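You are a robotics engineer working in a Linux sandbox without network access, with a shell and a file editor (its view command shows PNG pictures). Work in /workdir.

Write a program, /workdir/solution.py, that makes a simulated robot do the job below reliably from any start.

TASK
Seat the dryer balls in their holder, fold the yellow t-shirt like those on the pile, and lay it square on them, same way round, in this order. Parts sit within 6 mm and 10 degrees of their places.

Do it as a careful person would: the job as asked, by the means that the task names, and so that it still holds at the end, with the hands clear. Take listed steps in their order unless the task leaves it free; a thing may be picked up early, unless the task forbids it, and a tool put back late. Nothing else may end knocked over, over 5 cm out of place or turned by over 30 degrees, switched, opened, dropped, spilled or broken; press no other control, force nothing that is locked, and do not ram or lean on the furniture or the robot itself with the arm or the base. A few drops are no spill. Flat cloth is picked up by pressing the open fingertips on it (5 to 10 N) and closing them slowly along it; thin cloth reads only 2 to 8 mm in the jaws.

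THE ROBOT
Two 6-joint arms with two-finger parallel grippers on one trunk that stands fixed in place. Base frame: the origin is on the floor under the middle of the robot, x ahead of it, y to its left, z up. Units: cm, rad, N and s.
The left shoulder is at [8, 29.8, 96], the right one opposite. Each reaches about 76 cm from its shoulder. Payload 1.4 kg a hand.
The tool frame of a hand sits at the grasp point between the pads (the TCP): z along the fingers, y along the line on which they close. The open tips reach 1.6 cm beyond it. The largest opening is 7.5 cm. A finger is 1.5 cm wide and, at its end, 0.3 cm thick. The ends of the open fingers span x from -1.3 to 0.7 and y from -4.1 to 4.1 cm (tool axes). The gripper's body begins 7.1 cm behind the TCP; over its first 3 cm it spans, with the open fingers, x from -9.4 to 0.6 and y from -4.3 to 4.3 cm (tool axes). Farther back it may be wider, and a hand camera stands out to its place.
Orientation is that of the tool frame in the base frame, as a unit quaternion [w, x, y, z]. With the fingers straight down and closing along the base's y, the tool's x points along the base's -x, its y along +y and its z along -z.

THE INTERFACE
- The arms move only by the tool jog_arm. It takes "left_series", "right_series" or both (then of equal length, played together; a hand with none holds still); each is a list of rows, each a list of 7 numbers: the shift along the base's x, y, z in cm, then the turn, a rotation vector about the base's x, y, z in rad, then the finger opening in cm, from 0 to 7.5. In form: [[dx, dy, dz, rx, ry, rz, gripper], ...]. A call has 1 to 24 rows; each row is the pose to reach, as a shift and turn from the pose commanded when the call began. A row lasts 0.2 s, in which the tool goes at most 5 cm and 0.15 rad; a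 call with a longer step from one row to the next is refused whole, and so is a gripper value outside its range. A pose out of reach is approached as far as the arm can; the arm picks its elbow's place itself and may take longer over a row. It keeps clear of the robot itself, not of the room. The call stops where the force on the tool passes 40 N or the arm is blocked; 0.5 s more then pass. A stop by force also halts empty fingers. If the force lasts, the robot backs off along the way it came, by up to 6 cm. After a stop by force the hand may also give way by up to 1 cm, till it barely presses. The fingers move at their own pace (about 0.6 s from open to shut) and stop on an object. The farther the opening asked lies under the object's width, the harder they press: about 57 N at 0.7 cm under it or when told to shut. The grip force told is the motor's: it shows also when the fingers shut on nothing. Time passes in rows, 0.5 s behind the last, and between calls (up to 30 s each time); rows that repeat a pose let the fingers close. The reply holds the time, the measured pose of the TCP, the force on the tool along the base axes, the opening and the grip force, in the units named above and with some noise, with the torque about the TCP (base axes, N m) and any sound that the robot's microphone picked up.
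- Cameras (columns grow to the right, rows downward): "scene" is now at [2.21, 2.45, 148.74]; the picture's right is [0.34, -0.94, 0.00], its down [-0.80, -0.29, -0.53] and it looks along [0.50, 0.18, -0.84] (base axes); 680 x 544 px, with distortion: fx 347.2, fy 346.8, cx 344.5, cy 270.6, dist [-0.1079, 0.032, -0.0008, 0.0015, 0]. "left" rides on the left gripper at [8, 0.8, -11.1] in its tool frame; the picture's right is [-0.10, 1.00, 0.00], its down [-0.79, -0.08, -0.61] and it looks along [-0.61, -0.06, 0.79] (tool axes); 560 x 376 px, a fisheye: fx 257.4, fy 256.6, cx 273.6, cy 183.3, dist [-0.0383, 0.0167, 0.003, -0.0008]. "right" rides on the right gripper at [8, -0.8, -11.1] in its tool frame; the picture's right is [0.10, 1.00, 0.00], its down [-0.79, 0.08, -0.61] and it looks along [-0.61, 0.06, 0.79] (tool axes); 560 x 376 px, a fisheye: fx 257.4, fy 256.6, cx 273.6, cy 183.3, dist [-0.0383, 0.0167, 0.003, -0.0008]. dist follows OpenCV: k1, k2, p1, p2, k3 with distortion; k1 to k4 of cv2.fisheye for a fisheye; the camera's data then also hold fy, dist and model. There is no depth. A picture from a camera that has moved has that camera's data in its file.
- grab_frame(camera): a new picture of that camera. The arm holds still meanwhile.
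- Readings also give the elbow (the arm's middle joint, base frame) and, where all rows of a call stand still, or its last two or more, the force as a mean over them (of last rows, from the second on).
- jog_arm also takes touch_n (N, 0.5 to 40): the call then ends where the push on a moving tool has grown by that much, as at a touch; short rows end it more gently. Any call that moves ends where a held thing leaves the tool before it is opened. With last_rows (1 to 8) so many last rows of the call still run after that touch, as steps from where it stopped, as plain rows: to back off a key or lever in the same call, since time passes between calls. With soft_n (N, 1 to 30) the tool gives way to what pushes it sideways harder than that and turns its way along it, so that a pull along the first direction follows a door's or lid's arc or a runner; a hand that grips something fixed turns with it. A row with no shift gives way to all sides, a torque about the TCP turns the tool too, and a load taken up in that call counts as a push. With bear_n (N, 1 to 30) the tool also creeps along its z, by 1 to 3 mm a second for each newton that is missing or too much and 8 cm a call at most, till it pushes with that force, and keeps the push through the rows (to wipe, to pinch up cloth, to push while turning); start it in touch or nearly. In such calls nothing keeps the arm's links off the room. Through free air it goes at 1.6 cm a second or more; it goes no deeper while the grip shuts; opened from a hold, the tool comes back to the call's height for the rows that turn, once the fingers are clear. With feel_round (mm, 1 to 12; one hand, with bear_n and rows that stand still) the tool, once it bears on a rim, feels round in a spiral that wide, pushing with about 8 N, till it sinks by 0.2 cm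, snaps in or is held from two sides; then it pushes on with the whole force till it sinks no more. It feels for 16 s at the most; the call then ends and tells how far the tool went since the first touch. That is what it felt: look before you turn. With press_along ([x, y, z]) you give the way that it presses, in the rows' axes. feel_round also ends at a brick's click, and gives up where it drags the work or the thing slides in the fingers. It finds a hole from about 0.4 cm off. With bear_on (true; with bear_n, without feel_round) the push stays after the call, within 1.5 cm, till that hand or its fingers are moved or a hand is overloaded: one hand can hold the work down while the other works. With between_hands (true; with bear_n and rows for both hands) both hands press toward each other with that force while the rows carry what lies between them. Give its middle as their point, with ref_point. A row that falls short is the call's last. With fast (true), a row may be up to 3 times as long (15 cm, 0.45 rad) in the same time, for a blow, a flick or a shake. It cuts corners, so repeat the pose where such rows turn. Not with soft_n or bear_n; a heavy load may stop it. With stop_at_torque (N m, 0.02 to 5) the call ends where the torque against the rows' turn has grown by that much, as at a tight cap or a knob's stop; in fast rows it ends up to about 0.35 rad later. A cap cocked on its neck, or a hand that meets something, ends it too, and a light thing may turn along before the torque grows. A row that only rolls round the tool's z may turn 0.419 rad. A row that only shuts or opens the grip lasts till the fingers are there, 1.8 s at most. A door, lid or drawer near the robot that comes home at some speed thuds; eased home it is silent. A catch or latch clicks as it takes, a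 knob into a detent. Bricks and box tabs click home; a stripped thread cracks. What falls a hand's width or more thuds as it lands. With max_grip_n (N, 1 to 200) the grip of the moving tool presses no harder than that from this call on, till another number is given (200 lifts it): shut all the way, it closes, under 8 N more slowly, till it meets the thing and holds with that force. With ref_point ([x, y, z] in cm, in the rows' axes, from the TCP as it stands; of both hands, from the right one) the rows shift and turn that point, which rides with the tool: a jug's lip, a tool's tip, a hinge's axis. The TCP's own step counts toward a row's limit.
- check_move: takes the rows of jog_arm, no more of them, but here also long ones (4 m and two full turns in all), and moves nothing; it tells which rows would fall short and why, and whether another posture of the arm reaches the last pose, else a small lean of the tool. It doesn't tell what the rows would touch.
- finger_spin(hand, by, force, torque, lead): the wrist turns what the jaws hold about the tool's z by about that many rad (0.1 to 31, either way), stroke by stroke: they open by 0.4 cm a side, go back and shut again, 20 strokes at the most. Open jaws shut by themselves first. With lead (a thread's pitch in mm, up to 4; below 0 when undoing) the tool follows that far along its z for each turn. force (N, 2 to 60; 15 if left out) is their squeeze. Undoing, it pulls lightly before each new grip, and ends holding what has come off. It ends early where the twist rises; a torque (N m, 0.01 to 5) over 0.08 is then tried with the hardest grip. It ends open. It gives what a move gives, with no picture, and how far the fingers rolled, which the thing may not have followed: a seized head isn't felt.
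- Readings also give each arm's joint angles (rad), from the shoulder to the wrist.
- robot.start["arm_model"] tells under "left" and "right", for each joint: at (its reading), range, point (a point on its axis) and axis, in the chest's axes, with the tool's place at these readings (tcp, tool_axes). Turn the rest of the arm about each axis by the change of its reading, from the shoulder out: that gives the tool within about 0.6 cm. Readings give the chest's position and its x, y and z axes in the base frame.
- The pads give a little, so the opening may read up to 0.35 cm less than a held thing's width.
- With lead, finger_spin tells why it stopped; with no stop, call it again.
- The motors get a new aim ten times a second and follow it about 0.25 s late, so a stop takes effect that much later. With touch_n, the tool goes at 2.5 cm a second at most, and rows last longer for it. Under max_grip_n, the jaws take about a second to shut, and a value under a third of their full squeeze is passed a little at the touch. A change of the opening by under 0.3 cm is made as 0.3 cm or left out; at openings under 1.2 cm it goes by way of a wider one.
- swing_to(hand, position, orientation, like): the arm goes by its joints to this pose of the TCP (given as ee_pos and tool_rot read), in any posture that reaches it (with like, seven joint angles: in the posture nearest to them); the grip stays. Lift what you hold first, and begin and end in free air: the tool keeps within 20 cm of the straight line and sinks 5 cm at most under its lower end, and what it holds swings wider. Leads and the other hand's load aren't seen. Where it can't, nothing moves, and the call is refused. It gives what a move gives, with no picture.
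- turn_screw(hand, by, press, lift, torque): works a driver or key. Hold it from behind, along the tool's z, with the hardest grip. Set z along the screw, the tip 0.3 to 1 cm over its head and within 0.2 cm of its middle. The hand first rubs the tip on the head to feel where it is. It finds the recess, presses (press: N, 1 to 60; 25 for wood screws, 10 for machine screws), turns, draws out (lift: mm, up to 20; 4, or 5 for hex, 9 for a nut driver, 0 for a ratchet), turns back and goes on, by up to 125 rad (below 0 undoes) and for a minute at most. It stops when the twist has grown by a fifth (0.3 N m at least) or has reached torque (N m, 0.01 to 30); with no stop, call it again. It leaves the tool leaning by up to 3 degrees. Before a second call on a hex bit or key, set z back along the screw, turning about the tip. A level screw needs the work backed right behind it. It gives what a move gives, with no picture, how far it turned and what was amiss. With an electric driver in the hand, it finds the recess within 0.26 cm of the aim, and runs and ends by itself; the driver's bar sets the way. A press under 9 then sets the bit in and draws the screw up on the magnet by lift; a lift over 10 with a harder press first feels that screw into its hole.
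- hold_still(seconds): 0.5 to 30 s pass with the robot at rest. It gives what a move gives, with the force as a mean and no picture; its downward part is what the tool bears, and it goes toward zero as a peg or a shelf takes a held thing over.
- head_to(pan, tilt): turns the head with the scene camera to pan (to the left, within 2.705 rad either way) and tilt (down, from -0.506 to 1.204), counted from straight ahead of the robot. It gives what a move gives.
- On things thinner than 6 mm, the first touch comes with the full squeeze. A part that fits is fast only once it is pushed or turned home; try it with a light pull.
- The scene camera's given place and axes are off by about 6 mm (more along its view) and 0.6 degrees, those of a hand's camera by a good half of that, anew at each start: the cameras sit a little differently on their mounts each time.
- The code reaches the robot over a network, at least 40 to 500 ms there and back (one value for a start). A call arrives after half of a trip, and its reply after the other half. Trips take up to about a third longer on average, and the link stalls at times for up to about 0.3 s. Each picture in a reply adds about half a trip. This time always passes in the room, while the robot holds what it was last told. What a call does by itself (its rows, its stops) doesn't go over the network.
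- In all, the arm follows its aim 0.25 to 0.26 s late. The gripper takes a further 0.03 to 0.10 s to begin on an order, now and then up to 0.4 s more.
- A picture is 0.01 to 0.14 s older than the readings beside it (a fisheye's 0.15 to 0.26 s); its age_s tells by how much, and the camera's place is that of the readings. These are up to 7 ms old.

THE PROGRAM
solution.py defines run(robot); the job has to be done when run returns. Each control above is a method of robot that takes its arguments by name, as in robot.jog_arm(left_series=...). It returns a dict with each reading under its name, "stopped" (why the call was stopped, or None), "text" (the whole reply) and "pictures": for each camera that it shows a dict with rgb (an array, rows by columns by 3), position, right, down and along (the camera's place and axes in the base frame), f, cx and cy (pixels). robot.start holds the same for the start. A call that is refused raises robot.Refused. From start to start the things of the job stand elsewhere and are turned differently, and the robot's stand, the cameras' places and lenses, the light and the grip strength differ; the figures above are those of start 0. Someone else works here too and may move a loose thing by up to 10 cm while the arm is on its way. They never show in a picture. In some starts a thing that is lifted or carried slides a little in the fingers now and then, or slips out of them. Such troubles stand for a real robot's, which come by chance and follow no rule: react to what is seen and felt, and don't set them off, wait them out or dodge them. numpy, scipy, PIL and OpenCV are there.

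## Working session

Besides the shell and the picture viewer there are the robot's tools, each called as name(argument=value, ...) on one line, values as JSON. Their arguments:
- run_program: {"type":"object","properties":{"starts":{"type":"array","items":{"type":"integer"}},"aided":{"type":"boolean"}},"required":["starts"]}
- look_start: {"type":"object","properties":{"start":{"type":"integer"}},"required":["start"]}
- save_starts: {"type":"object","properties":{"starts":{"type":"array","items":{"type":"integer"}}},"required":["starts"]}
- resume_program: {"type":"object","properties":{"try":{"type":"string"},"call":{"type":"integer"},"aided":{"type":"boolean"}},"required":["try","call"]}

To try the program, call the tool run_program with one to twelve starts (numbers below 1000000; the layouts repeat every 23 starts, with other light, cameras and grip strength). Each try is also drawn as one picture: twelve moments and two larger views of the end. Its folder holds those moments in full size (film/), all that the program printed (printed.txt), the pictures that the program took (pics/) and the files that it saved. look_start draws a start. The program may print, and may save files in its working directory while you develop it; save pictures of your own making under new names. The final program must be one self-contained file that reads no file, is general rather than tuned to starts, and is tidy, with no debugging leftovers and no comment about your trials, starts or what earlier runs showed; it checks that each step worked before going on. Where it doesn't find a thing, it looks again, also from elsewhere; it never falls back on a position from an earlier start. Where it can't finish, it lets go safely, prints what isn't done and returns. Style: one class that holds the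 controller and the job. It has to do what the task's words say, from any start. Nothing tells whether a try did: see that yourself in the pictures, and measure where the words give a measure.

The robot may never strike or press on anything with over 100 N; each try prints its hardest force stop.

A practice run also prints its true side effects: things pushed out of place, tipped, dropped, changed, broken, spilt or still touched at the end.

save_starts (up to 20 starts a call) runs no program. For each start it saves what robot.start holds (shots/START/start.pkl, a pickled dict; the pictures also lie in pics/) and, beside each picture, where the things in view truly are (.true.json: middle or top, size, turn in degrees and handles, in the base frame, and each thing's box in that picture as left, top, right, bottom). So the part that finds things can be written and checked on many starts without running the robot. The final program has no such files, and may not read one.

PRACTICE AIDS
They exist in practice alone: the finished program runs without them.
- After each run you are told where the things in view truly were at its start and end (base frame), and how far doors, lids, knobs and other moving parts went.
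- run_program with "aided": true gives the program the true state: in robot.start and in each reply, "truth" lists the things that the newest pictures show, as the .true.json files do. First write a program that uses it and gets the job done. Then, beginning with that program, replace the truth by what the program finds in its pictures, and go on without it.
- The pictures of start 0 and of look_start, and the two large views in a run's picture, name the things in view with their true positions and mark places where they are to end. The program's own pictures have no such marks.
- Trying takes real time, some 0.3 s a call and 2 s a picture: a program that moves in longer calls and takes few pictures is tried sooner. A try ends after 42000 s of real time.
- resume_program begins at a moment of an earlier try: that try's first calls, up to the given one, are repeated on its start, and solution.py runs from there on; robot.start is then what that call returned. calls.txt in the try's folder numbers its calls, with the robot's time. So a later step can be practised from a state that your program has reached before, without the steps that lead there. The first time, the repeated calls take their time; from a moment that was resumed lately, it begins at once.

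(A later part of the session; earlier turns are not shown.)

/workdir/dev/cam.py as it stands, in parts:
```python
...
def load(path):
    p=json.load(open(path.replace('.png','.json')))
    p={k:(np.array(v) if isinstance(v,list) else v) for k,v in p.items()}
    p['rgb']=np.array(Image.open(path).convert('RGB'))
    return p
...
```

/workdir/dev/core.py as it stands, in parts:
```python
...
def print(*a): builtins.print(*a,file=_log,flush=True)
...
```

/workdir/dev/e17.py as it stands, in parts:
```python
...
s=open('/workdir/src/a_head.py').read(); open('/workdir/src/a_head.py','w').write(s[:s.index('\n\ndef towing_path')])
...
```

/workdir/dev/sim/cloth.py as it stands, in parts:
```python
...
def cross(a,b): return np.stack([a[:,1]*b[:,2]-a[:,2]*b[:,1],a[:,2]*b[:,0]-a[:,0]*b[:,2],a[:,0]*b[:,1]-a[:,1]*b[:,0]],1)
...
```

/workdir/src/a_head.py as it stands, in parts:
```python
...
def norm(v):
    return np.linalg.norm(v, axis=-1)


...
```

```bash
cd /workdir; cat src/d_job.py
```

```text
    # ------------------------------------------------------------------ the dryer balls

    def survey(self):
        """Finds the table, the holder and the pile."""
        self.park(*HANDS)
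        self.look()
        self.edge = self.edge or self.search(self.find_table, 'the table')
        self.holder = self.search_beside('left', self.find_holder, 'the ball holder')
        self.pile = self.search_beside('right', self.find_pile, 'the pile')
        block = placed(grid(1, 0.125) * HOLDER_HALF, self.holder.centre, self.holder.yaw)
        stack = placed(grid(1, 0.25) * (9.5, 8.8), self.pile.centre, self.pile.yaw)
        self.obstacles = np.r_[level(block, SEATED_Z + BALL_RADIUS), level(stack, PILE_TOP)]
        note('SURVEY', self.now['t'], round(time.time() - self.t0), 'edge', self.edge, 'holder', self.holder.centre, self.holder.yaw, self.holder.score, 'pile', self.pile.centre, self.pile.yaw, self.pile.score)  #DBG

    def seat_balls(self):
        """Fills the holder's cups, looking at the table anew before each ball."""
        for _ in range(14):
            self.survey()
            if not self.holder.empty:
                return
            if self.holds_ball('left') or self.fetch_ball():
                self.seat_ball(max(self.holder.empty, key=lambda k: distance('left', self.holder.cups[k])))
        raise RuntimeError('the balls do not stay in their holder')

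    def fetch_ball(self):
        """Takes a loose ball in the left hand, or brings it nearer with the right one."""
        balls = self.search(self.find_loose_balls, 'a loose dryer ball')
        ball = min(balls, key=lambda b: distance('left', b))
        shirt = self.find_shirt(TABLE + 1)
        clutter = np.concatenate([self.obstacles[:, :2], *([] if shirt is None else [shirt.points[::20]]),
                                  *(b[:2] + grid(2, 2) for b in balls if b is not ball)])
        note('BALL', ball, 'of', len(balls), 'cups', self.holder.empty, self.ball_scores, self.ball_rest)  #DBG
        if distance('left', ball) < 56:
            return self.take_ball('left', ball, clutter)
        if self.take_ball('right', ball, clutter):
            spots = vec(self.edge + 22, 0) + grid(14, 2)
            room = norm(spots[:, None] - clutter).min(1)
            cost = np.maximum(distance('left', spots), distance('right', spots)) + 5 * np.maximum(0, 8 - room)
            place = at(spots[cost.argmin()] + self.shift_of('right'), BALL_Z + 0.1)
            rot = self.grip_rot('right', place, azimuth('right', place))
            self.move({'right': self.travel('right', at(place, 86), rot)})
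            self.set_ball_down('right', place, rot)
        return False

    @staticmethod
    def grip_rot(hand, place, yaw):
        rot = within_reach(hand, place - UP, orient(yaw))
        if rot is None:
            raise RuntimeError('a ball or its place is out of reach')
        return rot

    def holds_ball(self, hand):
        return self.aim[hand][2] == BALL_GRIP and self.opening(hand) > BALL_GRIP + 0.2

    def take_ball(self, hand, ball, clutter):
        """Grips the ball, with the fingers clear of the clutter round it, and lifts it."""
        def crowding(yaw):
            fingers = ball[:2] + np.outer([4.1, -4.1], perp(toward(yaw)))
            return 30 * max(0, 2.5 - norm(fingers[:, None] - clutter).min())

        facing = azimuth(hand, ball)
        yaw = min(facing + np.arange(-90, 91, 15), key=lambda y: crowding(y) + 0.2 * abs(y - facing))
        place = ball + at(self.shift_of(hand), 0)
        rot = self.grip_rot(hand, place, yaw)
        self.move({hand: self.travel(hand, place + 11 * UP, rot, 7.5) + [self.pose(hand, place + 5 * UP, rot)]})
        seen = self.ball_in_view(self.look_from(hand), place)
        if seen is None:
            return False
        if norm(seen - place) < 3:
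            self.learn_shift(hand, (seen - ball)[:2])
        tip = seen + rot.apply(BALL_TO_TIP)
        if not self.move({hand: [self.pose(hand, tip + 4 * UP, rot), self.pose(hand, tip, rot, None, 1.5)]}):
            return False
        note('  at ball', hand, self.tip(hand), 'want', tip, 'yaw', yaw - facing, 'tilt', tilt_of(rot), self.now[hand + '_contact_force'])  #DBG
        self.move({hand: [(tip, None, None)] + [(tip + 0.1 * k * UP, None, BALL_GRIP) for k in (1, 0, 1, 0)]
                   + [self.pose(hand, at(tip, 86), rot)]})
        note('  holding', self.opening(hand), self.now[hand + '_grip_force'])  #DBG
        return self.holds_ball(hand)

    def seat_ball(self, index):
        """Takes the ball over a cup, looks from the hand where the holder is, and sets the ball in."""
        cup = self.holder.cups[index] + self.shift_of('left')
        facing = azimuth('left', cup)
        askew = (self.holder.yaw - facing + 90) % 180 - 90
        rot = self.grip_rot('left', at(cup, BALL_Z), facing + askew - np.clip(askew, -35, 35))
        self.move({'left': self.travel('left', at(cup, 86), rot) + [self.pose('left', at(cup, 81), rot)]})
        seen = self.holder_in_view(self.look_from('left')) if self.holds_ball('left') else None
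        if seen is not None:
            self.set_ball_down('left', at(placed(CUPS[index], seen.centre, seen.yaw), SEATED_Z + 0.4), rot)

    def set_ball_down(self, hand, centre, rot):
        tip = centre + rot.apply(BALL_TO_TIP)
        self.move({hand: [self.pose(hand, tip + 3.5 * UP, rot), self.pose(hand, tip, rot, None, 1.2)]}, free=False)
        note('  down', self.tip(hand), 'want', tip, 'tilt', tilt_of(rot), self.now[hand + '_contact_force'], self.opening(hand))  #DBG
        self.move({hand: [(tip + 0.1 * k * UP, None, 6.5) for k in (1, 0, 1)]
                   + [self.pose(hand, at(tip, 86), rot, None, 3)]})

    # ------------------------------------------------------------------ spreading the shirt

    def choose_lane(self):
        """Where the shirt is to lie, collar toward the robot: the y of its middle, the x of its hem."""
        x, y = self.obstacles[:, :2].T

        def cost(place):
            lane, hem = place
            gap = (abs(y - lane) - np.interp(hem - x, [-8, -2, 16.5, 20], [0, 17, 17, 23])).min()
            reach = np.hypot(hem - 9, 26 + abs(lane))
            return (4 * max(0, 1.0 - gap) + 0.3 * max(0, 5 - gap) + 0.04 * lane ** 2 + 6 * max(0, reach - 71.5)
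                    + 2 * max(0, self.edge + 41 - hem) + max(0, 66 - hem) + 0.2 * hem)

        self.lane, self.hem = min(itertools.product(np.arange(-20, 16.0), np.arange(62, 76.0)), key=cost)
        self.front = max(self.edge + 3.5, 28)
        note('LANE', self.lane, 'gap', (abs(y - self.lane) - np.interp(self.hem - x, [-8, -2, 16.5, 20], [0, 17, 17, 23])).min(), 'hem', self.hem, 'edge', self.edge, 'reach', np.hypot(self.hem - 9, 26 + abs(self.lane)))  #DBG

    def turn_heap(self):
        """Slides the heap into the lane, its sleeve to the left and its collar to the right."""
        goal = vec(self.front + 12, self.lane)
        for _ in range(3):
            centre = self.shirt.points.mean(0)
            turn = (235 - heading(self.heap_ends()[1] - centre) + 90) % 360 - 90
            note('HEAP', centre, 'turn', turn, 'goal', goal)  #DBG
            if abs(turn) < 25 and norm(centre - goal) < 7:
                return
            hand = min(HANDS, key=lambda h: max(distance(h, centre), distance(h, goal)))
            ends = [at(point + self.shift_of(hand), TABLE + 2.4) for point in (centre, goal)]
            turn = np.clip(1.15 * turn, -190, 190)
            yaw = (azimuth(hand, ends[0]) + azimuth(hand, ends[1]) - turn) / 2
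            tilt = max(tilt_of(self.grip_rot(hand, end, y)) for end, y in zip(ends, (yaw, yaw + turn)))
            path = []
            for slid, turned in ((0, 0), (0.3, 0.1), (0.55, 0.35), (0.8, 0.65), (1, 1)):
                tip = ends[0] + slid * (ends[1] - ends[0])
                path.append(self.pose(hand, tip, leaning(tilt, azimuth(hand, tip)) * orient(yaw + turned * turn)))
            self.move({hand: self.travel(hand, ends[0] + 9 * UP, path[0][1], 7.5) + [(*path[0], 2.5)]})
            self.move({hand: path[1:] + [self.pose(hand, ends[1] + 9 * UP, path[-1][1])]})
            self.park(hand)
            self.look_at_shirt(TABLE + 1)

    def lay_out(self, spots, half, profile, yaws, width=3.5):
        """Lifts the shirt by two spots and lays it down along a profile of (x, z) in the lane.

        Returns the hands' poses if they still hold it at the end.
        """
        routes = {}
        for hand, spot in zip(HANDS, spots):
            y = self.lane + SIDE[hand] * half
            routes[hand] = [at(spot, TABLE), at(spot, TABLE + 10)] + [vec(x, y, z) for x, z in profile]
        note('LAY', spots, half)  #DBG
        poses = self.grasp(routes, dict(zip(HANDS, yaws)), width=width, span=60)
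        if poses and not self.draw(poses, 0, None, 4.6):
            self.release(HANDS)
            return None
        return poses

    def shake_out_heap(self):
        """Lifts the heap by its sleeve and collar, so that it falls open."""
        self.look_at_shirt(TABLE + 1)
        self.turn_heap()
        sleeve, collar = self.heap_ends()
        spots = [self.inside(sleeve, 1.2), collar + 2 * unit(self.shirt.points.mean(0) - collar)]
        near = self.front
        far = min(near + 34, 67)
        profile = [(far - 7, 112), (far, 106), (0.44 * near + 0.56 * far, 86), (near, TABLE + 1.5)]
        poses = self.lay_out(spots, 9.5, profile, (30, 120), width=4)
        if poses:
            self.release(HANDS, (-2, 0), 2)
        return bool(poses)

    def hang_by_sleeves(self, first):
        """Lifts the shirt by both sleeves and lays it down with the hem away from the robot."""
        outline = self.shirt.outline
        if first:
            beside = outline[norm(outline - self.outermost(outline, vec(-1.2, -1))) < 24]
            ends = [self.outermost(outline, vec(-1.2, 1)), self.outermost(beside, vec(0.3, -1))]
        else:
            ends = [self.outermost(outline, vec(-0.3, side)) for side in (1, -1)]
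        near = max(self.edge - 0.5, 26)
        far = min(near + 29, 67)
        profile = [(far - 7, 107), (far, 102), (near + 16, 85), (near, TABLE + 1.3)]
        poses = self.lay_out([self.inside(end, 1.0) for end in ends], 19.5, profile, (-45, 45))
        if poses:
            self.release(HANDS, apart=2.5)
        return bool(poses)

    def hang_by_hem(self):
        """Lifts the shirt by the corners of its hem, draws it out flat and turns these corners in."""
        frame = self.shirt_frame()
        outline = self.shirt.outline[self.in_frame(frame, self.shirt.outline)[:, 0] < 9]
        spots = [self.inside(self.outermost(outline, toward(frame.yaw + 180 + 45 * side), 0.2), 1.1)
                 for side in (1, -1)]
        near = max(self.hem - 44, 20)
        profile = [(near + 2, 114), (near, 104 if near < self.edge - 2 else 110),
                   (self.hem - 30, 96), (self.hem - 14, 84), (self.hem - 1, TABLE + 1.3)]
        half = min(norm(spots[0] - spots[1]) / 2 + 0.2, SHIRT_WIDTH / 2 - 0.7)
        poses = self.lay_out(spots, half, profile, (-75, 75))
        if poses:
            self.release(HANDS, (1, 0), 2)
        return bool(poses)

    def spread_shirt(self):
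        """Brings the shirt from its heap to lying flat in the lane."""
        last = None
        for _ in range(10):
            self.look_at_shirt()
            if self.shirt.area < 0.4 * SHIRT_AREA:
                last = 'heap' if self.shake_out_heap() else None
            elif last == 'sleeves':
                last = 'hem' if self.hang_by_hem() else last
            elif last == 'hem' and self.shirt.area > 0.8 * SHIRT_AREA and self.axis_frame().length > SHIRT_LENGTH - 2.5:
                return
            else:
                last = 'sleeves' if self.hang_by_sleeves(first=last == 'heap') else last
        raise RuntimeError('the t-shirt does not come to lie flat')

    # ------------------------------------------------------------------ folding the shirt

    def side_edge(self, frame, hand, low, high):
        """How far the shirt reaches toward the hand's side between two distances from the hem."""
        a, b = self.in_frame(frame, self.shirt.points).T
        return (-SIDE[hand] * b[(a > low) & (a < high)]).max(initial=0)

    def sleeve_spot(self, frame, side, hand):
        """The outermost place on that side's sleeve which the hand is free to pinch."""
        spots = self.shirt.xy[self.shirt.depth > 1.5][::3]
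        a, b = (self.in_frame(frame, spots) * (1, -SIDE[side])).T
        free = (distance(hand, spots) < 64) & (spots[:, 0] > self.edge + 2.5) & (a > 22)
        free &= norm(spots[:, None] - self.obstacles[::2, :2]).min(1) > 3.5
        return self.outermost(spots[free], placed((0, -SIDE[side]), 0, frame.yaw), 0.3)

    def fold_side(self, frame, side):
        """Folds one side in, with one hand at the corner of the hem and the other at the sleeve."""
        mirror = vec(1, -SIDE[side])
        corner = vec(1.5, self.side_edge(frame, side, 3, 6) - 2) * mirror
        corner = self.inside(placed(corner, frame.origin, frame.yaw), 1.4)
        far = min(HANDS, key=lambda hand: distance(hand, corner))
        spots = {far: corner, OTHER[far]: self.sleeve_spot(frame, side, OTHER[far])}
        routes = {}
        for hand, spot in spots.items():
            a, b = self.in_frame(frame, spot) * mirror
            flap = b - FOLD_LINE
            end = FOLD_LINE + 0.7 - 0.78 * flap
            route = arc(b, end, 0.87 - 0.02 * flap, (35, 80, 130)) + [(end, 1.2 + 0.1 * flap)]
            routes[hand] = [at(spot, TABLE)] + [at(placed((a - 0.2, b) * mirror, frame.origin, frame.yaw), TABLE + z)
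                                                for b, z in route]
            note('SIDE', side, hand, a, b, end)  #DBG
        poses = self.grasp(routes, {hand: azimuth(hand, spot) for hand, spot in spots.items()}, width=3.2)
        if poses:
            self.draw(poses, 0, None, 3)
            self.look()  #DBG
            self.release(HANDS, placed((0, -1.2) * mirror, 0, frame.yaw))

    def fold_sides(self):
        """Folds both sides in, so that a straight strip is left."""
        order = HANDS if self.lane < 0 else HANDS[::-1]
        for k, side in enumerate(order):
            for attempt in range(4):
                frame = self.body_frame(order[k:])
                if self.side_edge(frame, side, 18, 32) < FOLD_LINE + 4:
                    break
                if attempt == 3:
                    raise RuntimeError('a side of the t-shirt does not fold in')
                self.fold_side(frame, side)
                self.look_at_shirt()

    def shoulder_spots(self, frame):
        """Where to pinch the strip on either side of its collar."""
        spots = {}
        for hand in HANDS:
            b = np.clip(self.side_edge(frame, hand, frame.length - 6, frame.length - 3) - 2.4, 5.2, 6.5)
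            deep = self.in_frame(frame, self.shirt.xy[self.shirt.depth > 1.5])
            deep = deep[(abs(deep[:, 1] + SIDE[hand] * b) < 0.2) | (deep[:, 0] < 20)]
            spots[hand] = placed(deep[deep[:, 0].argmax()], frame.origin, frame.yaw)
        return spots

    def fold_in_half(self, frame):
        """Lifts the strip by its shoulders, draws it nearer, and lays them over on the hem."""
        nearest = frame.origin[0] - SHIRT_LENGTH + 2.5
        short = max(self.edge + 2.5, 29) - nearest
        if short > 0:
            middle = placed((16, 0), frame.origin, frame.yaw)
            hand = min(HANDS, key=lambda h: distance(h, middle))
            return self.slide({hand: middle}, {hand: frame.yaw - 180}, -(short + 1.5) * toward(frame.yaw))
        pull = max(0, min(frame.origin[0] - 57, nearest - 24, frame.origin[0] - self.edge - 23))
        routes = {}
        for hand, spot in self.shoulder_spots(frame).items():
            start, b = self.in_frame(frame, spot)
            end, taut = pull + frame.length - start - OVERLAP, b + 0.6 * np.sign(b)
            route = [(start + min(pull, 1.5) - 0.5, 4), (start + pull - 2.2, 7)]
            route += arc(start + pull, end, 0.6, (60, 90, 120, 150)) + [(end, 2.6)]
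            routes[hand] = [at(spot, TABLE)] + [at(placed((a, taut), frame.origin, frame.yaw), TABLE + z)
                                                for a, z in route]
            note('HALF', hand, frame.length, 'pull', pull, start, b)  #DBG
        turns = [leaning(-tilt, 0) for tilt in (0, 10, 18, 18, 12, 6, 0, 0)]
        poses = self.grasp(routes, {hand: frame.yaw - 180 - 40 * SIDE[hand] for hand in HANDS}, turns, 3.2, 15)
        if poses is None:
            return None
        if self.draw(poses, 0, 2, 3.5):
            a, b = self.yellow_in(frame)
            hem = self.hem_line(a, b)
            corners = np.percentile(b[a < hem + 4], (1, 99))
            note('  hem', hem - pull, corners)  #DBG
            offset = np.clip((hem - pull, corners.mean()), -3, 3)
            self.draw(poses, 2, None, 3.5, placed(offset, 0, frame.yaw))
            self.look()  #DBG
        return self.release(HANDS, (2, 0))

    def fold_shirt(self):
        self.choose_lane()
        self.spread_shirt()
        self.fold_sides()
        for _ in range(4):
            self.fold_in_half(self.axis_frame())
            self.look_at_shirt(TABLE + 0.8)
            if self.packet_frame(0).length < 26:
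                return
        raise RuntimeError('the t-shirt does not fold in half')

    # ------------------------------------------------------------------ the pile

    def carry_to_pile(self, packet):
        """Lifts the folded shirt by the middle of its fold and lays it on the pile, collar first."""
        pile, hand = self.pile, 'right'
        a, b = self.in_frame(packet, self.shirt.points).T
        grip = a[abs(b) < 1].min() + 1.1
        lifting = [(grip, 0), (grip + 1.5, 8), (grip + 6, 17), (grip + 9, 27)]
        laying = [(grip + 20, 23), (grip + 19, 20), (grip + 15, 16.5), (grip + 8, 11), (grip + 3.5, 5),
                  (grip + 1.3, 2.6), (grip + 0.9, 1.6)]
        route = [at(placed((a, 0), packet.origin, packet.yaw), TABLE + z) for a, z in lifting]
        route += [at(placed((a, 0), pile.centre, pile.yaw), PILE_TOP + z) for a, z in laying]
        turns = [Rot.identity()] * len(lifting) + [about_z(pile.yaw - packet.yaw)] * len(laying)
        across = min(-90, 90, key=lambda turn: max(abs(packet.yaw + turn - azimuth(hand, route[0])),
                                                   abs(pile.yaw + turn - azimuth(hand, route[-1]))))
        shape = self.shirt_edge(packet)
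        note('CARRY', route[0], route[-1], 'turn', pile.yaw - packet.yaw, across)  #DBG
        poses = self.grasp({hand: route}, {hand: packet.yaw + across}, turns, width=4, span=45)
        if poses is None:
            return False
        for k in (-7, -6, -4, -3):  #DBG
            self.draw(poses, 0, k, 3); self.look(); poses = {'right': poses['right'][k:]}  #DBG
        held, moved = self.draw(poses, 0, -1, 3), np.zeros(2)
        for _ in range(4):
            if not held:
                break
            seen = self.fit_on_pile(shape)
            short, aside = placed(seen.centre - pile.centre, 0, -pile.yaw)
            swing = 11 * np.radians(wrap(seen.yaw - pile.yaw)) - 0.5 * aside
            note('  watch', short, aside, wrap(seen.yaw - pile.yaw), seen.score, 'swing', swing)  #DBG
            if short < 0.5 and abs(swing) < 0.5:
                break
            moved += placed((-np.clip(short, 0, 2.5), np.clip(swing, -2, 2)), 0, pile.yaw)
            held = self.draw(poses, -2, -1, 1.5, moved)
        held = held and self.draw(poses, -1, None, 1.5, moved)
        self.release([hand])
        return held

    def stack_shirt(self):
        for _ in range(3):
            self.survey()
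            self.shirt = self.search(lambda: self.find_shirt(TABLE + 1.2), 'the folded t-shirt')
            if self.carry_to_pile(self.packet_frame(0)):
                break
        self.park(*HANDS)
        self.look_at_shirt(PILE_TOP + 1.2)
        packet = self.packet_frame(self.pile.yaw)
        note('RESULT', placed(packet.origin - self.pile.centre, 0, -self.pile.yaw), packet.yaw - self.pile.yaw, packet.length, packet.width)  #DBG

    # ------------------------------------------------------------------ the whole job

    def let_go(self):
        """Sets down what the hands still hold and takes them away."""
        for hand in HANDS:
            if self.holds_ball(hand):
                place = vec(self.edge + 8, 15 * SIDE[hand], BALL_Z + 0.1)
                rot = orient(azimuth(hand, place))
                self.move({hand: self.travel(hand, at(place, 86), rot)})
                self.set_ball_down(hand, place, rot)
        self.move({hand: [(None, None, 6.5)] * 3 for hand in HANDS})
        self.park(*HANDS)

    def run(self):
        steps = [('seat the dryer balls', self.seat_balls), ('fold the t-shirt', self.fold_shirt),
                 ('lay it on the pile', self.stack_shirt)]
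        self.now = self.robot.head_to(pan=0.0, tilt=HEAD_TILT)
        steps = trial(self, steps)  #DBG
        for done, (_, step) in enumerate(steps):
            try:
                step()
            except (RuntimeError, self.robot.Refused) as trouble:
                self.let_go()
                print(f'Not done: {", ".join(name for name, _ in steps[done:])}; {trouble}.')
                note('FAILED', trouble)  #DBG
                return
        print('Done.')


def trial(job, steps): return steps  #DBG
def run(robot):
    LaundryJob(robot).run()
```

```bash
cd /workdir; cat dev/t5.py; cat dev/probe2.py; cat dev/k1.py; head -c 1500 runs/039_start0/probe.jsonl; wc -l runs/039_start*/probe.jsonl
```

```text
def trial(job, steps):
    import json
    job.park(*HANDS)
    rng=np.random.default_rng(int(os.getcwd().split('start')[-1])); out=open('probe.jsonl','w'); n=0
    while n<400 and time.time()-job.t0<200:
        s=rng.choice([1,-1]); same='left' if s==1 else 'right'; hem=rng.uniform(55,68); lane=rng.uniform(-9,9)
        B=rng.random()<0.2
        if B: lane=-s*rng.uniform(4,18)
        far=OTHER[same] if B else same; nr=OTHER[far]
        pf=vec(hem-1.5,lane+s*rng.choice([11.8,11.8,6]),74+rng.choice([-1,0,3])); pn=vec(hem-rng.uniform(24,33),lane+s*(rng.uniform(8,20) if not B else rng.uniform(-2,12)),74+rng.choice([0,3,8]))
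        d=unit(np.array([(0,0,1),(0,s*(-1 if B else 1),0),(1,0,0),(0.3,s*(-0.5 if B else 0.5),1)][rng.integers(4)],float))
        rf=within_reach(far,pf,orient(azimuth(far,pf)+rng.uniform(-35,35),rng.choice([0,rng.uniform(0,43)])))
        ks=np.arange(-6,12.0)*1.0; T=[pn+d*k for k in ks]
        rn=orient(azimuth(nr,pn)+rng.uniform(-70,70),rng.uniform(0,45))
        ok=[posture(nr,t,rn)[0]>0.02 and trunk_gap(t,rn)>1 for t in T]
        if rf is None or not ok[0]: continue
        T=T[:np.argmin(ok+[False])]
        if len(T)<9: continue
        P={far:[(vec(40,32*SIDE[far],92),orient(0,10),3.5)]+[(pf,rf,3.5)]*len(T),nr:[(vec(30,28*SIDE[nr],90),orient(0,10),3.5)]+[(t,rn,3.5) for t in T]}
        rec=dict(far=far,pf=pf.tolist(),rf=rf.as_quat().tolist(),T=np.array(T).tolist(),rn=rn.as_quat().tolist())
        rec['t']=job.robot.check_move(**job.series(P))['text']
        out.write(json.dumps(rec)+'\n'); out.flush(); n+=1
    return []
import json,glob,re,collections,numpy as np
from scipy.optimize import least_squares
g={}; exec(open('/workdir/src/a_head.py').read(),g); Rot=g['Rot']
why=collections.Counter(); B=[]; ys=np.arange(19,1.5,-1.0)
for f in glob.glob('/workdir/runs/032*/probe.jsonl'):
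    for l in open(f):
        d=json.loads(l); ms=re.findall(r'\(row (\d+): ([^;]*); short by (\S+) cm',d['t'])
        if not ms: why['ok']+=1; continue
        m=min(ms,key=lambda m:int(m[0])); r=int(m[0]); why[(m[1][:35],r>2)]+=1
        if r>2 and 'other' in m[1]:
            y=ys[r-2]+0.5
            B.append([(np.array(d[h][0])+(0,s*y,0),Rot.from_quat(d[h][1])) for h,s in(('left',1),('right',-1))])
print(why,len(B)); print(d['t'])
T=np.array([[p[0] for p in b] for b in B]); M=np.array([[p[1].as_matrix() for p in b] for b in B])
A=np.array([[g['posture'](h,*p)[1][[2,3,4]] for h,p in zip(g['HANDS'],b)] for b in B])
def each(v):
    S=v[3:].reshape(-1,3); P=T[:,:,None]+np.einsum('nhij,kj->nhki',M,np.c_[S[:,0],0*S[:,0],S[:,1]])
    P=np.concatenate([P,A],2); R=np.r_[S[:,2],v[:3]]
    return np.linalg.norm(P[:,0,:,None]-P[:,1,None],axis=-1)-R[:,None]-R
for S in ([[-2.8,-1.5,5],[8.4,-13.8,3],[-4.3,-8.4,7]],[[-2.8,-1.5,5],[8.4,-13.8,3],[-4.3,-8.4,7],[-4,-14,6]]):
    v=np.r_[4,5,5,np.ravel(S)]; f=lambda v:each(v).min((1,2))
    v=least_squares(f,v,loss='soft_l1',f_scale=.4).x
    e=each(v); n=e.shape[1]; k=e.reshape(len(e),-1).argmin(1)
    print(v[:3].round(1),v[3:].reshape(-1,3).round(1).tolist(),np.percentile(f(v),[1,5,25,50,75,95,99]).round(1),np.bincount(np.r_[k//n,k%n]))
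import sys,itertools,numpy as np
exec(open('/workdir/src/a_head.py').read().split('np.set_print')[0]+open('/workdir/src/a_head.py').read().split('flush=True)  #DBG')[1])
np.set_printoptions(precision=1,suppress=True,linewidth=170)
RAD=np.array([4,4,4,5.1,6.8,4,2,5.5])
def st(hand,tips):
    out=[]
    az=azimuth(hand,tips[0])
    for sw,t in itertools.product(range(-45,46,15),(0,10,20,28,36,43,50)):
        f=orient(az+sw,t)
        if posture(hand,tips[0],f)[0]<0.04 or trunk_gap(tips[0],f)<1: continue
        rots=[f]+[within_reach(hand,p,f) for p in tips[1:]]
        if any(r is None for r in rots): continue
        out.append((sw,t,np.array([posture(hand,p,r)[1] for p,r in zip(tips,rots)]),min(trunk_gap(p,r) for p,r in zip(tips,rots))))
    return out
def best(tips,tmax=43):
    S=[[s for s in st(h,tips[h]) if s[1]<=tmax] for h in HANDS]; r=[]
    for a,b in itertools.product(*S):
        g=(norm(a[2][:,:,None]-b[2][:,None])-RAD[:,None]-RAD).min()
        r.append((a[1]+b[1]+0.3*(abs(a[0])+abs(b[0]))+30*max(0,2.5-g),g,a[:2],b[:2]))
    return min(r) if r else None
def txt(r): return '        --            ' if r is None else f'g{r[1]:4.1f} L{r[2][0]:3d}/{r[2][1]:2d} R{r[3][0]:3d}/{r[3][1]:2d} '
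if __name__=='__main__':
  for hem,lane,th in [(56,0,0),(60,0,0),(64,0,0),(67,0,0),(60,-8,0),(64,-8,0),(60,-15,0),(60,-4,20),(64,-4,20)]:
    for side in (1,-1):
        P=lambda a,b,z:at(placed((a-18,-side*b),vec(hem-18,lane),180+th),TABLE+z)
        far=[P(1,12.6,0),P(1,9,4),P(1,5.5,1.5)]; row=f'hem{hem} lane{lane:3d} th{th:2d} side{side:2d} '
        for cross_far in (0,1):
            for (a,b,e) in ((26.5,20,0),(31,16,0.5),(32.5,13,3.5)):
                near=[P(a,b,0),P(a,(b+e)/2,0.8+0.45*(b-e)),P(a,e,2)]
                fh='left' if (side==1)!=bool(cross_far) else 'right'
                row+=txt(best({fh:far,OTHER[fh]:near}))+'|'
            row+='|'
        print(row,flush=True)
{"far": "right", "pf": [62.98552080358927, -17.63819882915394, 73.0], "rf": [0.11901332095710455, 0.9650591129712963, 0.07704098495120504, 0.22036656857056214], "T": [[37.7881137887528, -12.91044548352584, 77.0], [37.7881137887528, -13.91044548352584, 77.0], [37.7881137887528, -14.91044548352584, 77.0], [37.7881137887528, -15.91044548352584, 77.0], [37.7881137887528, -16.91044548352584, 77.0], [37.7881137887528, -17.91044548352584, 77.0], [37.7881137887528, -18.91044548352584, 77.0], [37.7881137887528, -19.91044548352584, 77.0], [37.7881137887528, -20.91044548352584, 77.0]], "rn": [0.3030386879043226, 0.9224399578964291, -0.07469239083424667, 0.22736122022175417], "t": "every row is in reach"}
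{"far": "right", "pf": [66.46372916525974, -3.1449639020278575, 77.0], "rf": [-0.31183493694073, 0.8696622118365525, 0.02817449367615195, 0.38164487067536845], "T": [[36.212745424074825, -1.4204157130330222, 71.81678944651183], [36.471905951749235, -1.852349925823702, 72.68065787209319], [36.73106647942364, -2.284284138614382, 73.54452629767457], [36.99022700709805, -2.7162183514050624, 74.40839472325592], [37.24938753477246, -3.148152564195742, 75.27226314883728], [37.50854806244686, -3.5800867769864224, 76.13613157441864], [37.76770859012127, -4.012020989777103, 77.0], [38.026869117795684, -4.443955202567783, 77.86386842558136], [38.28602964547009, -4.875889415358463, 78.72773685116272], [38.5451901731445, -5.307823628149142, 79.59160527674408], [38.80435070081891, -5.7397578409398236    161 runs/039_start0/probe.jsonl
    214 runs/039_start1/probe.jsonl
    247 runs/039_start2/probe.jsonl
    240 runs/039_start3/probe.jsonl
    213 runs/039_start4/probe.jsonl
    119 runs/039_start5/probe.jsonl
    153 runs/039_start6/probe.jsonl
    231 runs/039_start7/probe.jsonl
   1578 total
```

```bash
cd /workdir; cat > dev/probe3.py <<'EOF'
import json,glob,re,collections,numpy as np,pickle
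from scipy.optimize import least_squares
src=open('/workdir/src/a_head.py').read()
g={}; exec(src,g); Rot=g['Rot']
why=collections.Counter(); B=[]; F=[]; C=[]
def both(d,k):
    far=d['far']; P={far:(np.array(d['pf']),Rot.from_quat(d['rf'])),g['OTHER'][far]:(k,Rot.from_quat(d['rn']))}
    return [P['left'],P['right']]
for f in glob.glob('/workdir/runs/039*/probe.jsonl'):
    for l in open(f):
        d=json.loads(l); ms=re.findall(r'\(row (\d+): ([^;]*); short by (\S+) cm',d['t']); T=np.array(d['T'])
        if not ms:
            why['ok']+=1; F+= [both(d,t) for t in T[::3]]; continue
        m=min(ms,key=lambda m:int(m[0])); r=int(m[0]); why[(m[1][:45],min(r,3))]+=1
        if 'other' in m[1]:
            if r>2: B.append(both(d,(T[r-2]+T[r-3])/2)); F+=[both(d,t) for t in T[:r-3:3]]
            elif r==2: C.append(both(d,T[0]))
print(why,len(B),len(F),len(C))
ys=np.arange(19,1.5,-1.0); n0=len(B)
for f in glob.glob('/workdir/runs/032*/probe.jsonl'):
    for l in open(f):
        d=json.loads(l); ms=re.findall(r'\(row (\d+): ([^;]*); short by (\S+) cm',d['t'])
        if not ms: continue
        m=min(ms,key=lambda m:int(m[0])); r=int(m[0])
        if r>2 and 'other' in m[1]:
            y=ys[r-2]+0.5
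            B.append([(np.array(d[h][0])+(0,s*y,0),Rot.from_quat(d[h][1])) for h,s in(('left',1),('right',-1))])
def pack(B):
    out=[]
    for b in B:
        ps=[g['posture'](h,*p)[1] for h,p in zip(g['HANDS'],b)]
        if any(p is None for p in ps): continue
        out.append((np.array([p[0] for p in b]),np.array([p[1].as_matrix() for p in b]),np.array(ps)))
    return [np.array(x) for x in zip(*out)]
D=dict(B=pack(B[:n0]),S=pack(B[n0:]),F=pack(F),C=pack(C)); pickle.dump(D,open('/tmp/pr.pkl','wb'))
R=g['ARM_RADII']
for k,(T,M,A) in D.items():
    e=np.linalg.norm(A[:,0,:,None]-A[:,1,None],axis=-1)-R[:,None]-R
    kk=e.reshape(len(e),-1).argmin(1); n=len(R)
    print(k,len(T),np.percentile(e.min((1,2)),[1,5,25,50,75,95,99]).round(1),np.bincount(np.r_[kk//n,kk%n]))
EOF
python3 dev/probe3.py; grep -h other runs/039_start0/probe.jsonl | head -2 | python3 -c "
import sys,json
for l in sys.stdin: print(json.loads(l)['t'])"
```

```text
Counter({('the arm would meet the other arm', 3): 1080, 'ok': 271, ('the arm would meet the other arm', 2): 225, ("the arm would meet the robot's body", 2): 2}) 1080 4332 225
B 1080 [-3.  -1.8  0.5  1.5  2.5  4.8  6. ] [509 400 102 349 764  10  12   0  14]
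S 559 [-3.7 -1.8 -0.5  0.3  1.   1.9  2.6] [   0    0    0    0 1026   23   57    0   12]
F 4332 [-4.2 -0.1  3.3  5.5  7.9 12.  15.2] [1563 1727  345 1214 3250   58  335    0  172]
C 225 [-5.1 -3.8 -1.2  0.8  2.1  4.5  5.4] [138  47  21  64 176   0   4]
left hand would fall short: row 11, 12, 13, 14, 15, 16, 17, 18, 19 (row 11: the arm would meet the other arm; short by 0.4 cm and 0.0 rad; another posture of the arm reaches the last pose)
right hand would fall short: row 8, 9, 10, 11, 12, 13, 14, 15, 16, 17, 18, 19 (row 8: the arm would meet the other arm; short by 0.4 cm and 0.0 rad; another posture of the arm reaches the last pose)
```

```bash
cd /workdir; cat > dev/probe4.py <<'EOF'
import pickle,numpy as np
from scipy.optimize import least_squares
np.set_printoptions(precision=1,suppress=True,linewidth=170)
D=pickle.load(open('/tmp/pr.pkl','rb'))
B=[np.concatenate([a,b]) for a,b in zip(D['B'],D['S'])]; F=[x[::3] for x in D['F']]; C=D['C']
def frames(X):
    T,M,A=X
    j4=A[:,:,3]; fo=(A[:,:,3]-A[:,:,2])*4; w=A[:,:,4]
    u=fo/np.linalg.norm(fo,axis=-1)[...,None]
    l=w-j4; l/=np.linalg.norm(l,axis=-1)[...,None]
    n=np.cross([0,0,1.],fo); n/=np.linalg.norm(n,axis=-1)[...,None]
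    return T,M,j4,u,np.cross(u,n),l,np.cross(l,n),n
FB,FF,FC=map(frames,(B,F,C))
def pts(X,v,kinds):
    T,M,j4,u,uu,l,ll,n=X; P=[];R=[]
    for k,(a,b,r) in zip(kinds,v.reshape(-1,3)):
        P.append(j4+a*u+b*uu if k=='f' else j4+a*l+b*ll if k=='l' else T+M@np.array([a,0,b])); R.append(r)
    P=np.stack(P,2);R=np.array(R)
    return np.linalg.norm(P[:,0,:,None]-P[:,1,None],axis=-1)-R[:,None]-R
def fit(S):
    kinds=[s[0] for s in S]; v0=np.array([s[1:] for s in S],float).ravel()
    m=lambda X,v:pts(X,v,kinds).min((1,2))
    f=lambda v:np.r_[m(FB,v),np.minimum(m(FF,v),0),np.maximum(m(FC,v),0),0.1*(v-v0)]
    v=least_squares(f,v0,loss='soft_l1',f_scale=.4,max_nfev=40).x
    e=pts(FB,v,kinds);k=e.reshape(len(e),-1).argmin(1);n=len(kinds)
    print(list(zip(kinds,v.reshape(-1,3).round(1).tolist())))
    print(np.percentile(m(FB,v),[1,5,25,50,75,95,99]),np.percentile(m(FF,v),[0,1,5]),np.bincount(np.r_[k//n,k%n]),flush=True)
fit([('f',-19,0,5),('f',-12,0,5),('f',-6,0,5),('f',0,0,5),('h',-4.6,-19.7,6.8),('h',8,-12,2.5),('h',0,-3,3.9)])
fit([('f',-25,0,6),('f',-19,0,5),('f',-12,0,5),('f',-6,0,5),('f',0,0,5),('l',5,0,5),('h',-4.6,-19.7,6.8),('h',8,-12,2.5),('h',0,-3,3.9),('h',-4,-9,5)])
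fit([('f',-25,5,6),('f',-19,4,5),('f',-12,3,5),('f',-6,1,5),('f',0,0,5),('l',5,3,5),('h',-4.6,-19.7,6.8),('h',8,-12,2.5),('h',0,-3,3.9),('h',-4,-9,5)])
EOF
time python3 dev/probe4.py
```

```text
[('f', [-27.1, 5.5, 12.1]), ('f', [-12.3, 1.9, 5.4]), ('f', [-3.0, -2.2, 5.4]), ('f', [-1.7, -1.3, 3.5]), ('h', [-4.5, -18.1, 6.8]), ('h', [8.6, -10.0, 1.8]), ('h', [0.8, -3.1, 3.5])]
[-2.3 -1.5 -0.5  0.   0.5  1.3  2.1] [-10.6  -5.9  -0.1] [ 603  269  427    0 1919   41   19]
[('f', [-27.0, 5.3, 11.9]), ('f', [-26.5, 5.1, 11.0]), ('f', [-12.5, 2.1, 5.5]), ('f', [-2.9, -2.2, 5.4]), ('f', [-0.7, -2.2, 3.1]), ('l', [5.6, -0.6, 4.1]), ('h', [-4.4, -18.2, 6.8]), ('h', [11.0, -14.4, -2.3]), ('h', [-0.0, -2.6, 3.4]), ('h', [-3.2, -10.1, 4.9])]
[-2.2 -1.5 -0.5  0.   0.6  1.3  2. ] [-10.6  -5.9  -0. ] [ 587    0  282  421    0    0 1894   21    2   71]
[('f', [-26.3, 7.1, 11.3]), ('f', [-19.5, 4.2, 4.2]), ('f', [-11.0, 2.8, 4.0]), ('f', [-4.3, 0.6, 4.3]), ('f', [-1.6, -0.1, 4.7]), ('l', [6.5, 5.1, 4.4]), ('h', [-4.5, -22.3, 5.1]), ('h', [9.4, -15.8, -0.4]), ('h', [-1.3, -6.4, 4.5]), ('h', [-6.5, -13.5, 2.9])]
[-1.5 -1.  -0.3  0.   0.4  1.1  2.5] [-10.4  -5.4   0.2] [ 645    0  221  164  367 1633  112   22   48   66]
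real	0m32.392s
user	0m34.593s
sys	0m6.795s
```

```bash
cd /workdir; python3 - <<'EOF'
s=open('dev/probe4.py').read()
s=s.replace("return T,M,j4,u,np.cross(u,n),l,np.cross(l,n),n","el=j4-fo; sh=np.array([[6,30,96],[6,-30,96.]]); o=fo*[1,1,0]; o/=np.linalg.norm(o,axis=-1)[...,None]; p=el-sh-2*o; p/=np.linalg.norm(p,axis=-1)[...,None]\n    return T,M,j4,u,np.cross(u,n),l,np.cross(l,n),n,el,p,np.cross(p,n)")
s=s.replace("T,M,j4,u,uu,l,ll,n=X","T,M,j4,u,uu,l,ll,n,el,p,pp=X")
s=s.replace("P.append(j4+a*u+b*uu if k=='f'","P.append(el+a*p+b*pp if k=='u' else j4+a*u+b*uu if k=='f'")
s=s[:s.index("fit([(")]
s+="""fit([('u',-18,0,5),('u',-9,0,5),('u',0,0,5),('f',-22,5,5),('f',-16,4,4.3),('f',-10,2.5,4.3),('f',-4.5,1,4.3),('f',0,0,4.7),('l',6.5,4,4.4),('h',-4.5,-22,5.1),('h',8,-12,2.5),('h',-1.3,-6,4.5),('h',-5,-13,4)])
fit([('u',-18,0,5),('u',-9,0,5),('u',0,0,5),('f',-22,5,5),('f',-16,4,4.3),('f',-10,2.5,4.3),('f',-4.5,1,4.3),('f',0,0,4.7),('h',-4.5,-20,6.5),('h',8,-12,2.5),('h',-1.3,-6,4.5),('h',-5,-13,4)])
"""
open('dev/probe4.py','w').write(s)
EOF
time python3 dev/probe4.py
```

```text
[('u', [-18.0, 0.0, 5.0]), ('u', [-5.4, -3.7, 1.8]), ('u', [-0.3, 1.1, 6.2]), ('f', [-22.0, 5.0, 5.0]), ('f', [-24.0, 7.6, 10.2]), ('f', [-10.9, 2.2, 3.3]), ('f', [-3.7, 0.8, 4.5]), ('f', [-0.6, -0.1, 4.7]), ('l', [6.6, 5.7, 4.1]), ('h', [-4.5, -22.5, 5.0]), ('h', [8.5, -15.2, 0.5]), ('h', [-1.3, -7.7, 4.6]), ('h', [-7.9, -13.2, 1.7])]
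[-1.5 -0.9 -0.3  0.   0.3  0.9  2. ] [-10.1  -5.    0.2] [   0   24  150    0  505  182  214  339 1622  103   25   44   70]
[('u', [-18.0, 0.0, 5.0]), ('u', [-3.8, 1.4, 8.1]), ('u', [3.3, 6.2, 12.7]), ('f', [-22.0, 5.0, 5.0]), ('f', [-21.4, 5.1, 7.4]), ('f', [-12.1, 1.5, 5.2]), ('f', [-2.8, -2.2, 5.5]), ('f', [-1.6, -1.5, 4.0]), ('h', [-4.4, -18.0, 6.9]), ('h', [13.6, -14.9, -3.2]), ('h', [-2.5, -9.5, 5.1]), ('h', [-5.8, -13.5, 3.0])]
[-2.3 -1.5 -0.5  0.   0.5  1.3  1.9] [-11.   -6.1  -0.1] [   0  119  494    0    0  251  463    0 1884   13   54]
real	0m50.558s
user	0m47.052s
sys	0m10.023s
```

```bash
cd /workdir; cat > dev/probe5.py <<'EOF'
exec(open('/workdir/dev/probe4.py').read().split("fit([(")[0])
S=[('u', [-0.3, 1.1, 6.2]), ('f', [-22.0, 5.0, 5.0]),('f', [-16.0, 3.5, 4.0]), ('f', [-10.9, 2.2, 3.3]), ('f', [-3.7, 0.8, 4.5]), ('f', [-0.6, -0.1, 4.7]), ('l', [6.6, 5.7, 4.1]), ('h', [-4.5, -22.5, 5.0]), ('h', [8.5, -15.2, 0.5]), ('h', [-1.3, -7.7, 4.6]), ('h', [-7.9, -13.2, 1.7])]
kinds=[s[0] for s in S]; v=np.array([s[1] for s in S]).ravel()
e=pts(FB,v,kinds); m=e.min((1,2)); n=len(S); k=e.reshape(len(e),-1).argmin(1)
print(np.percentile(m,[1,5,25,50,75,90,95,99]))
import collections
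print(collections.Counter([tuple(sorted((int(a//n),int(a%n)))) for a in k[m>1.2]]))
print(collections.Counter([tuple(sorted((int(a//n),int(a%n)))) for a in k[m<1.2]]))
T,M,j4,u,uu,l,ll,nn,el,p,pp=FB
for i in np.where(m>2.5)[0][:14]:
    print(round(m[i],1),divmod(k[i],n),'tips',T[i].ravel(),'el',el[i].ravel(),'j4',j4[i].ravel(),'w',(j4[i]+7.4*l[i]).ravel())
EOF
python3 dev/probe5.py
```

```text
[-1.4 -0.7 -0.1  0.3  0.8  1.6  2.2  3.6]
Counter({(2, 6): 89, (0, 6): 52, (0, 5): 40, (3, 6): 18, (2, 5): 14, (6, 6): 11, (1, 6): 8, (4, 6): 4, (6, 7): 4, (0, 7): 3, (5, 6): 3, (2, 10): 3, (9, 9): 3, (0, 4): 2, (3, 10): 2, (9, 10): 2, (6, 10): 2, (4, 9): 1, (7, 9): 1})
Counter({(6, 6): 375, (4, 6): 168, (3, 6): 160, (0, 6): 153, (2, 6): 126, (0, 5): 118, (6, 7): 96, (2, 5): 34, (6, 10): 34, (5, 6): 25, (3, 5): 16, (9, 9): 12, (8, 10): 11, (0, 4): 9, (0, 7): 7, (10, 10): 7, (6, 8): 7, (8, 9): 6, (9, 10): 5, (2, 4): 2, (7, 8): 2, (3, 7): 1, (5, 7): 1, (4, 7): 1, (3, 4): 1})
3.3 (np.int64(6), np.int64(2)) tips [31.  -7.5 85.9 59.4 -8.8 77. ] el [ 14.8  18.5 119.2  29.9 -20.3 107.3] j4 [ 29.3  -0.4 110.7  52.8 -11.  102. ] w [ 31.   -2.6 103.9  55.6  -9.8  95.3]
3.8 (np.int64(6), np.int64(0)) tips [34.7 -4.9 82.4 62.4 -4.7 73. ] el [ 13.9  19.2 119.8  30.4 -18.3 104.3] j4 [ 26.2   2.2 105.9  52.   -7.8  96.6] w [28.6 -1.1 99.7 55.6 -6.1 90.4]
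2.6 (np.int64(0), np.int64(6)) tips [63.   4.9 73.  29.4  4.  82. ] el [ 30.5  19.1 105.2  13.8 -18.1 119.4] j4 [ 51.9   9.6  96.   26.    0.6 107.5] w [ 56.    7.8  90.1  27.4   2.6 100.5]
3.3 (np.int64(6), np.int64(2)) tips [36.9 -4.2 82.  63.6 -6.4 73. ] el [ 15.8  17.5 118.4  30.9 -19.8 104.6] j4 [ 29.5  -0.  106.5  52.9 -10.8  96.3] w [31.5 -2.6 99.8 56.9 -9.1 90.2]
3.5 (np.int64(3), np.int64(6)) tips [65.8  4.4 73.  41.1  6.5 83.5] el [ 31.3  19.8 103.7  20.1 -17.1 116.1] j4 [ 53.1  11.1  94.7  37.8  -1.  108.1] w [ 57.7   9.2  89.2  40.    1.1 101.4]
4.7 (np.int64(4), np.int64(9)) tips [62.1 -1.8 73.  38.   2.6 84.5] el [ 29.7  16.6 104.   16.9 -21.5 119.6] j4 [ 50.2   5.1  95.   34.4  -7.7 107.8] w [ 54.4   2.7  89.4  37.2  -5.5 101.3]
3.0 (np.int64(2), np.int64(6)) tips [56.3 11.  77.  30.1 10.6 85.5] el [ 29.3  21.  109.1  14.5 -17.3 118.8] j4 [ 52.   12.2 102.6  27.7   2.2 109.9] w [ 54.1  11.4  95.6  29.6   5.  103.3]
2.6 (np.int64(2), np.int64(6)) tips [60.5  7.  77.  36.8  6.2 83.5] el [ 29.6  19.3 107.1  14.9 -17.6 118.8] j4 [ 52.    9.1 101.5  27.8   0.6 107.1] w [ 55.2   7.7  94.9  30.    3.6 100.7]
3.1 (np.int64(6), np.int64(0)) tips [35.5 -4.  91.5 66.1 -7.1 77. ] el [ 12.3  19.  120.2  31.2 -21.5 105.6] j4 [ 24.5  -2.3 114.4  54.3 -13.6  99.1] w [ 25.9  -4.7 107.5  58.7 -12.1  93.4]
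2.8 (np.int64(6), np.int64(2)) tips [31.2 -6.4 83.3 54.9 -4.  73. ] el [ 13.   20.  120.4  25.9 -18.4 111.9] j4 [ 25.3   2.5 106.9  42.1  -9.1  95. ] w [ 27.6  -0.8 100.8  46.3  -6.7  89.4]
3.6 (np.int64(1), np.int64(6)) tips [58.5  5.3 74.  33.8  4.9 85.9] el [ 29.5  18.2 106.4  12.8 -20.9 120.7] j4 [ 50.9   7.4  98.8  26.4  -2.7 109.6] w [ 53.8   6.   92.1  28.8   0.5 103.4]
4.1 (np.int64(1), np.int64(6)) tips [61.1  5.9 77.  33.8  2.2 88.5] el [ 29.3  19.6 108.   12.6 -20.9 120.7] j4 [ 51.3   9.8 100.7  26.6  -1.3 113.1] w [ 55.    8.1  94.5  28.3   1.  106.3]
3.5 (np.int64(6), np.int64(2)) tips [30.9 -5.3 84.5 57.7 -8.8 74. ] el [ 14.9  17.  118.5  29.7 -21.3 108.5] j4 [ 28.4  -2.6 110.2  51.5 -13.3  98.8] w [ 29.6  -4.4 103.1  54.5 -12.3  92.1]
2.6 (np.int64(6), np.int64(3)) tips [40.6 -9.2 86.5 65.9 -3.9 77. ] el [ 19.   16.9 116.6  30.8 -20.4 105.5] j4 [ 36.3  -0.5 110.5  53.4 -11.6  98.3] w [ 38.9  -3.  104.1  58.   -9.8  92.8]
```

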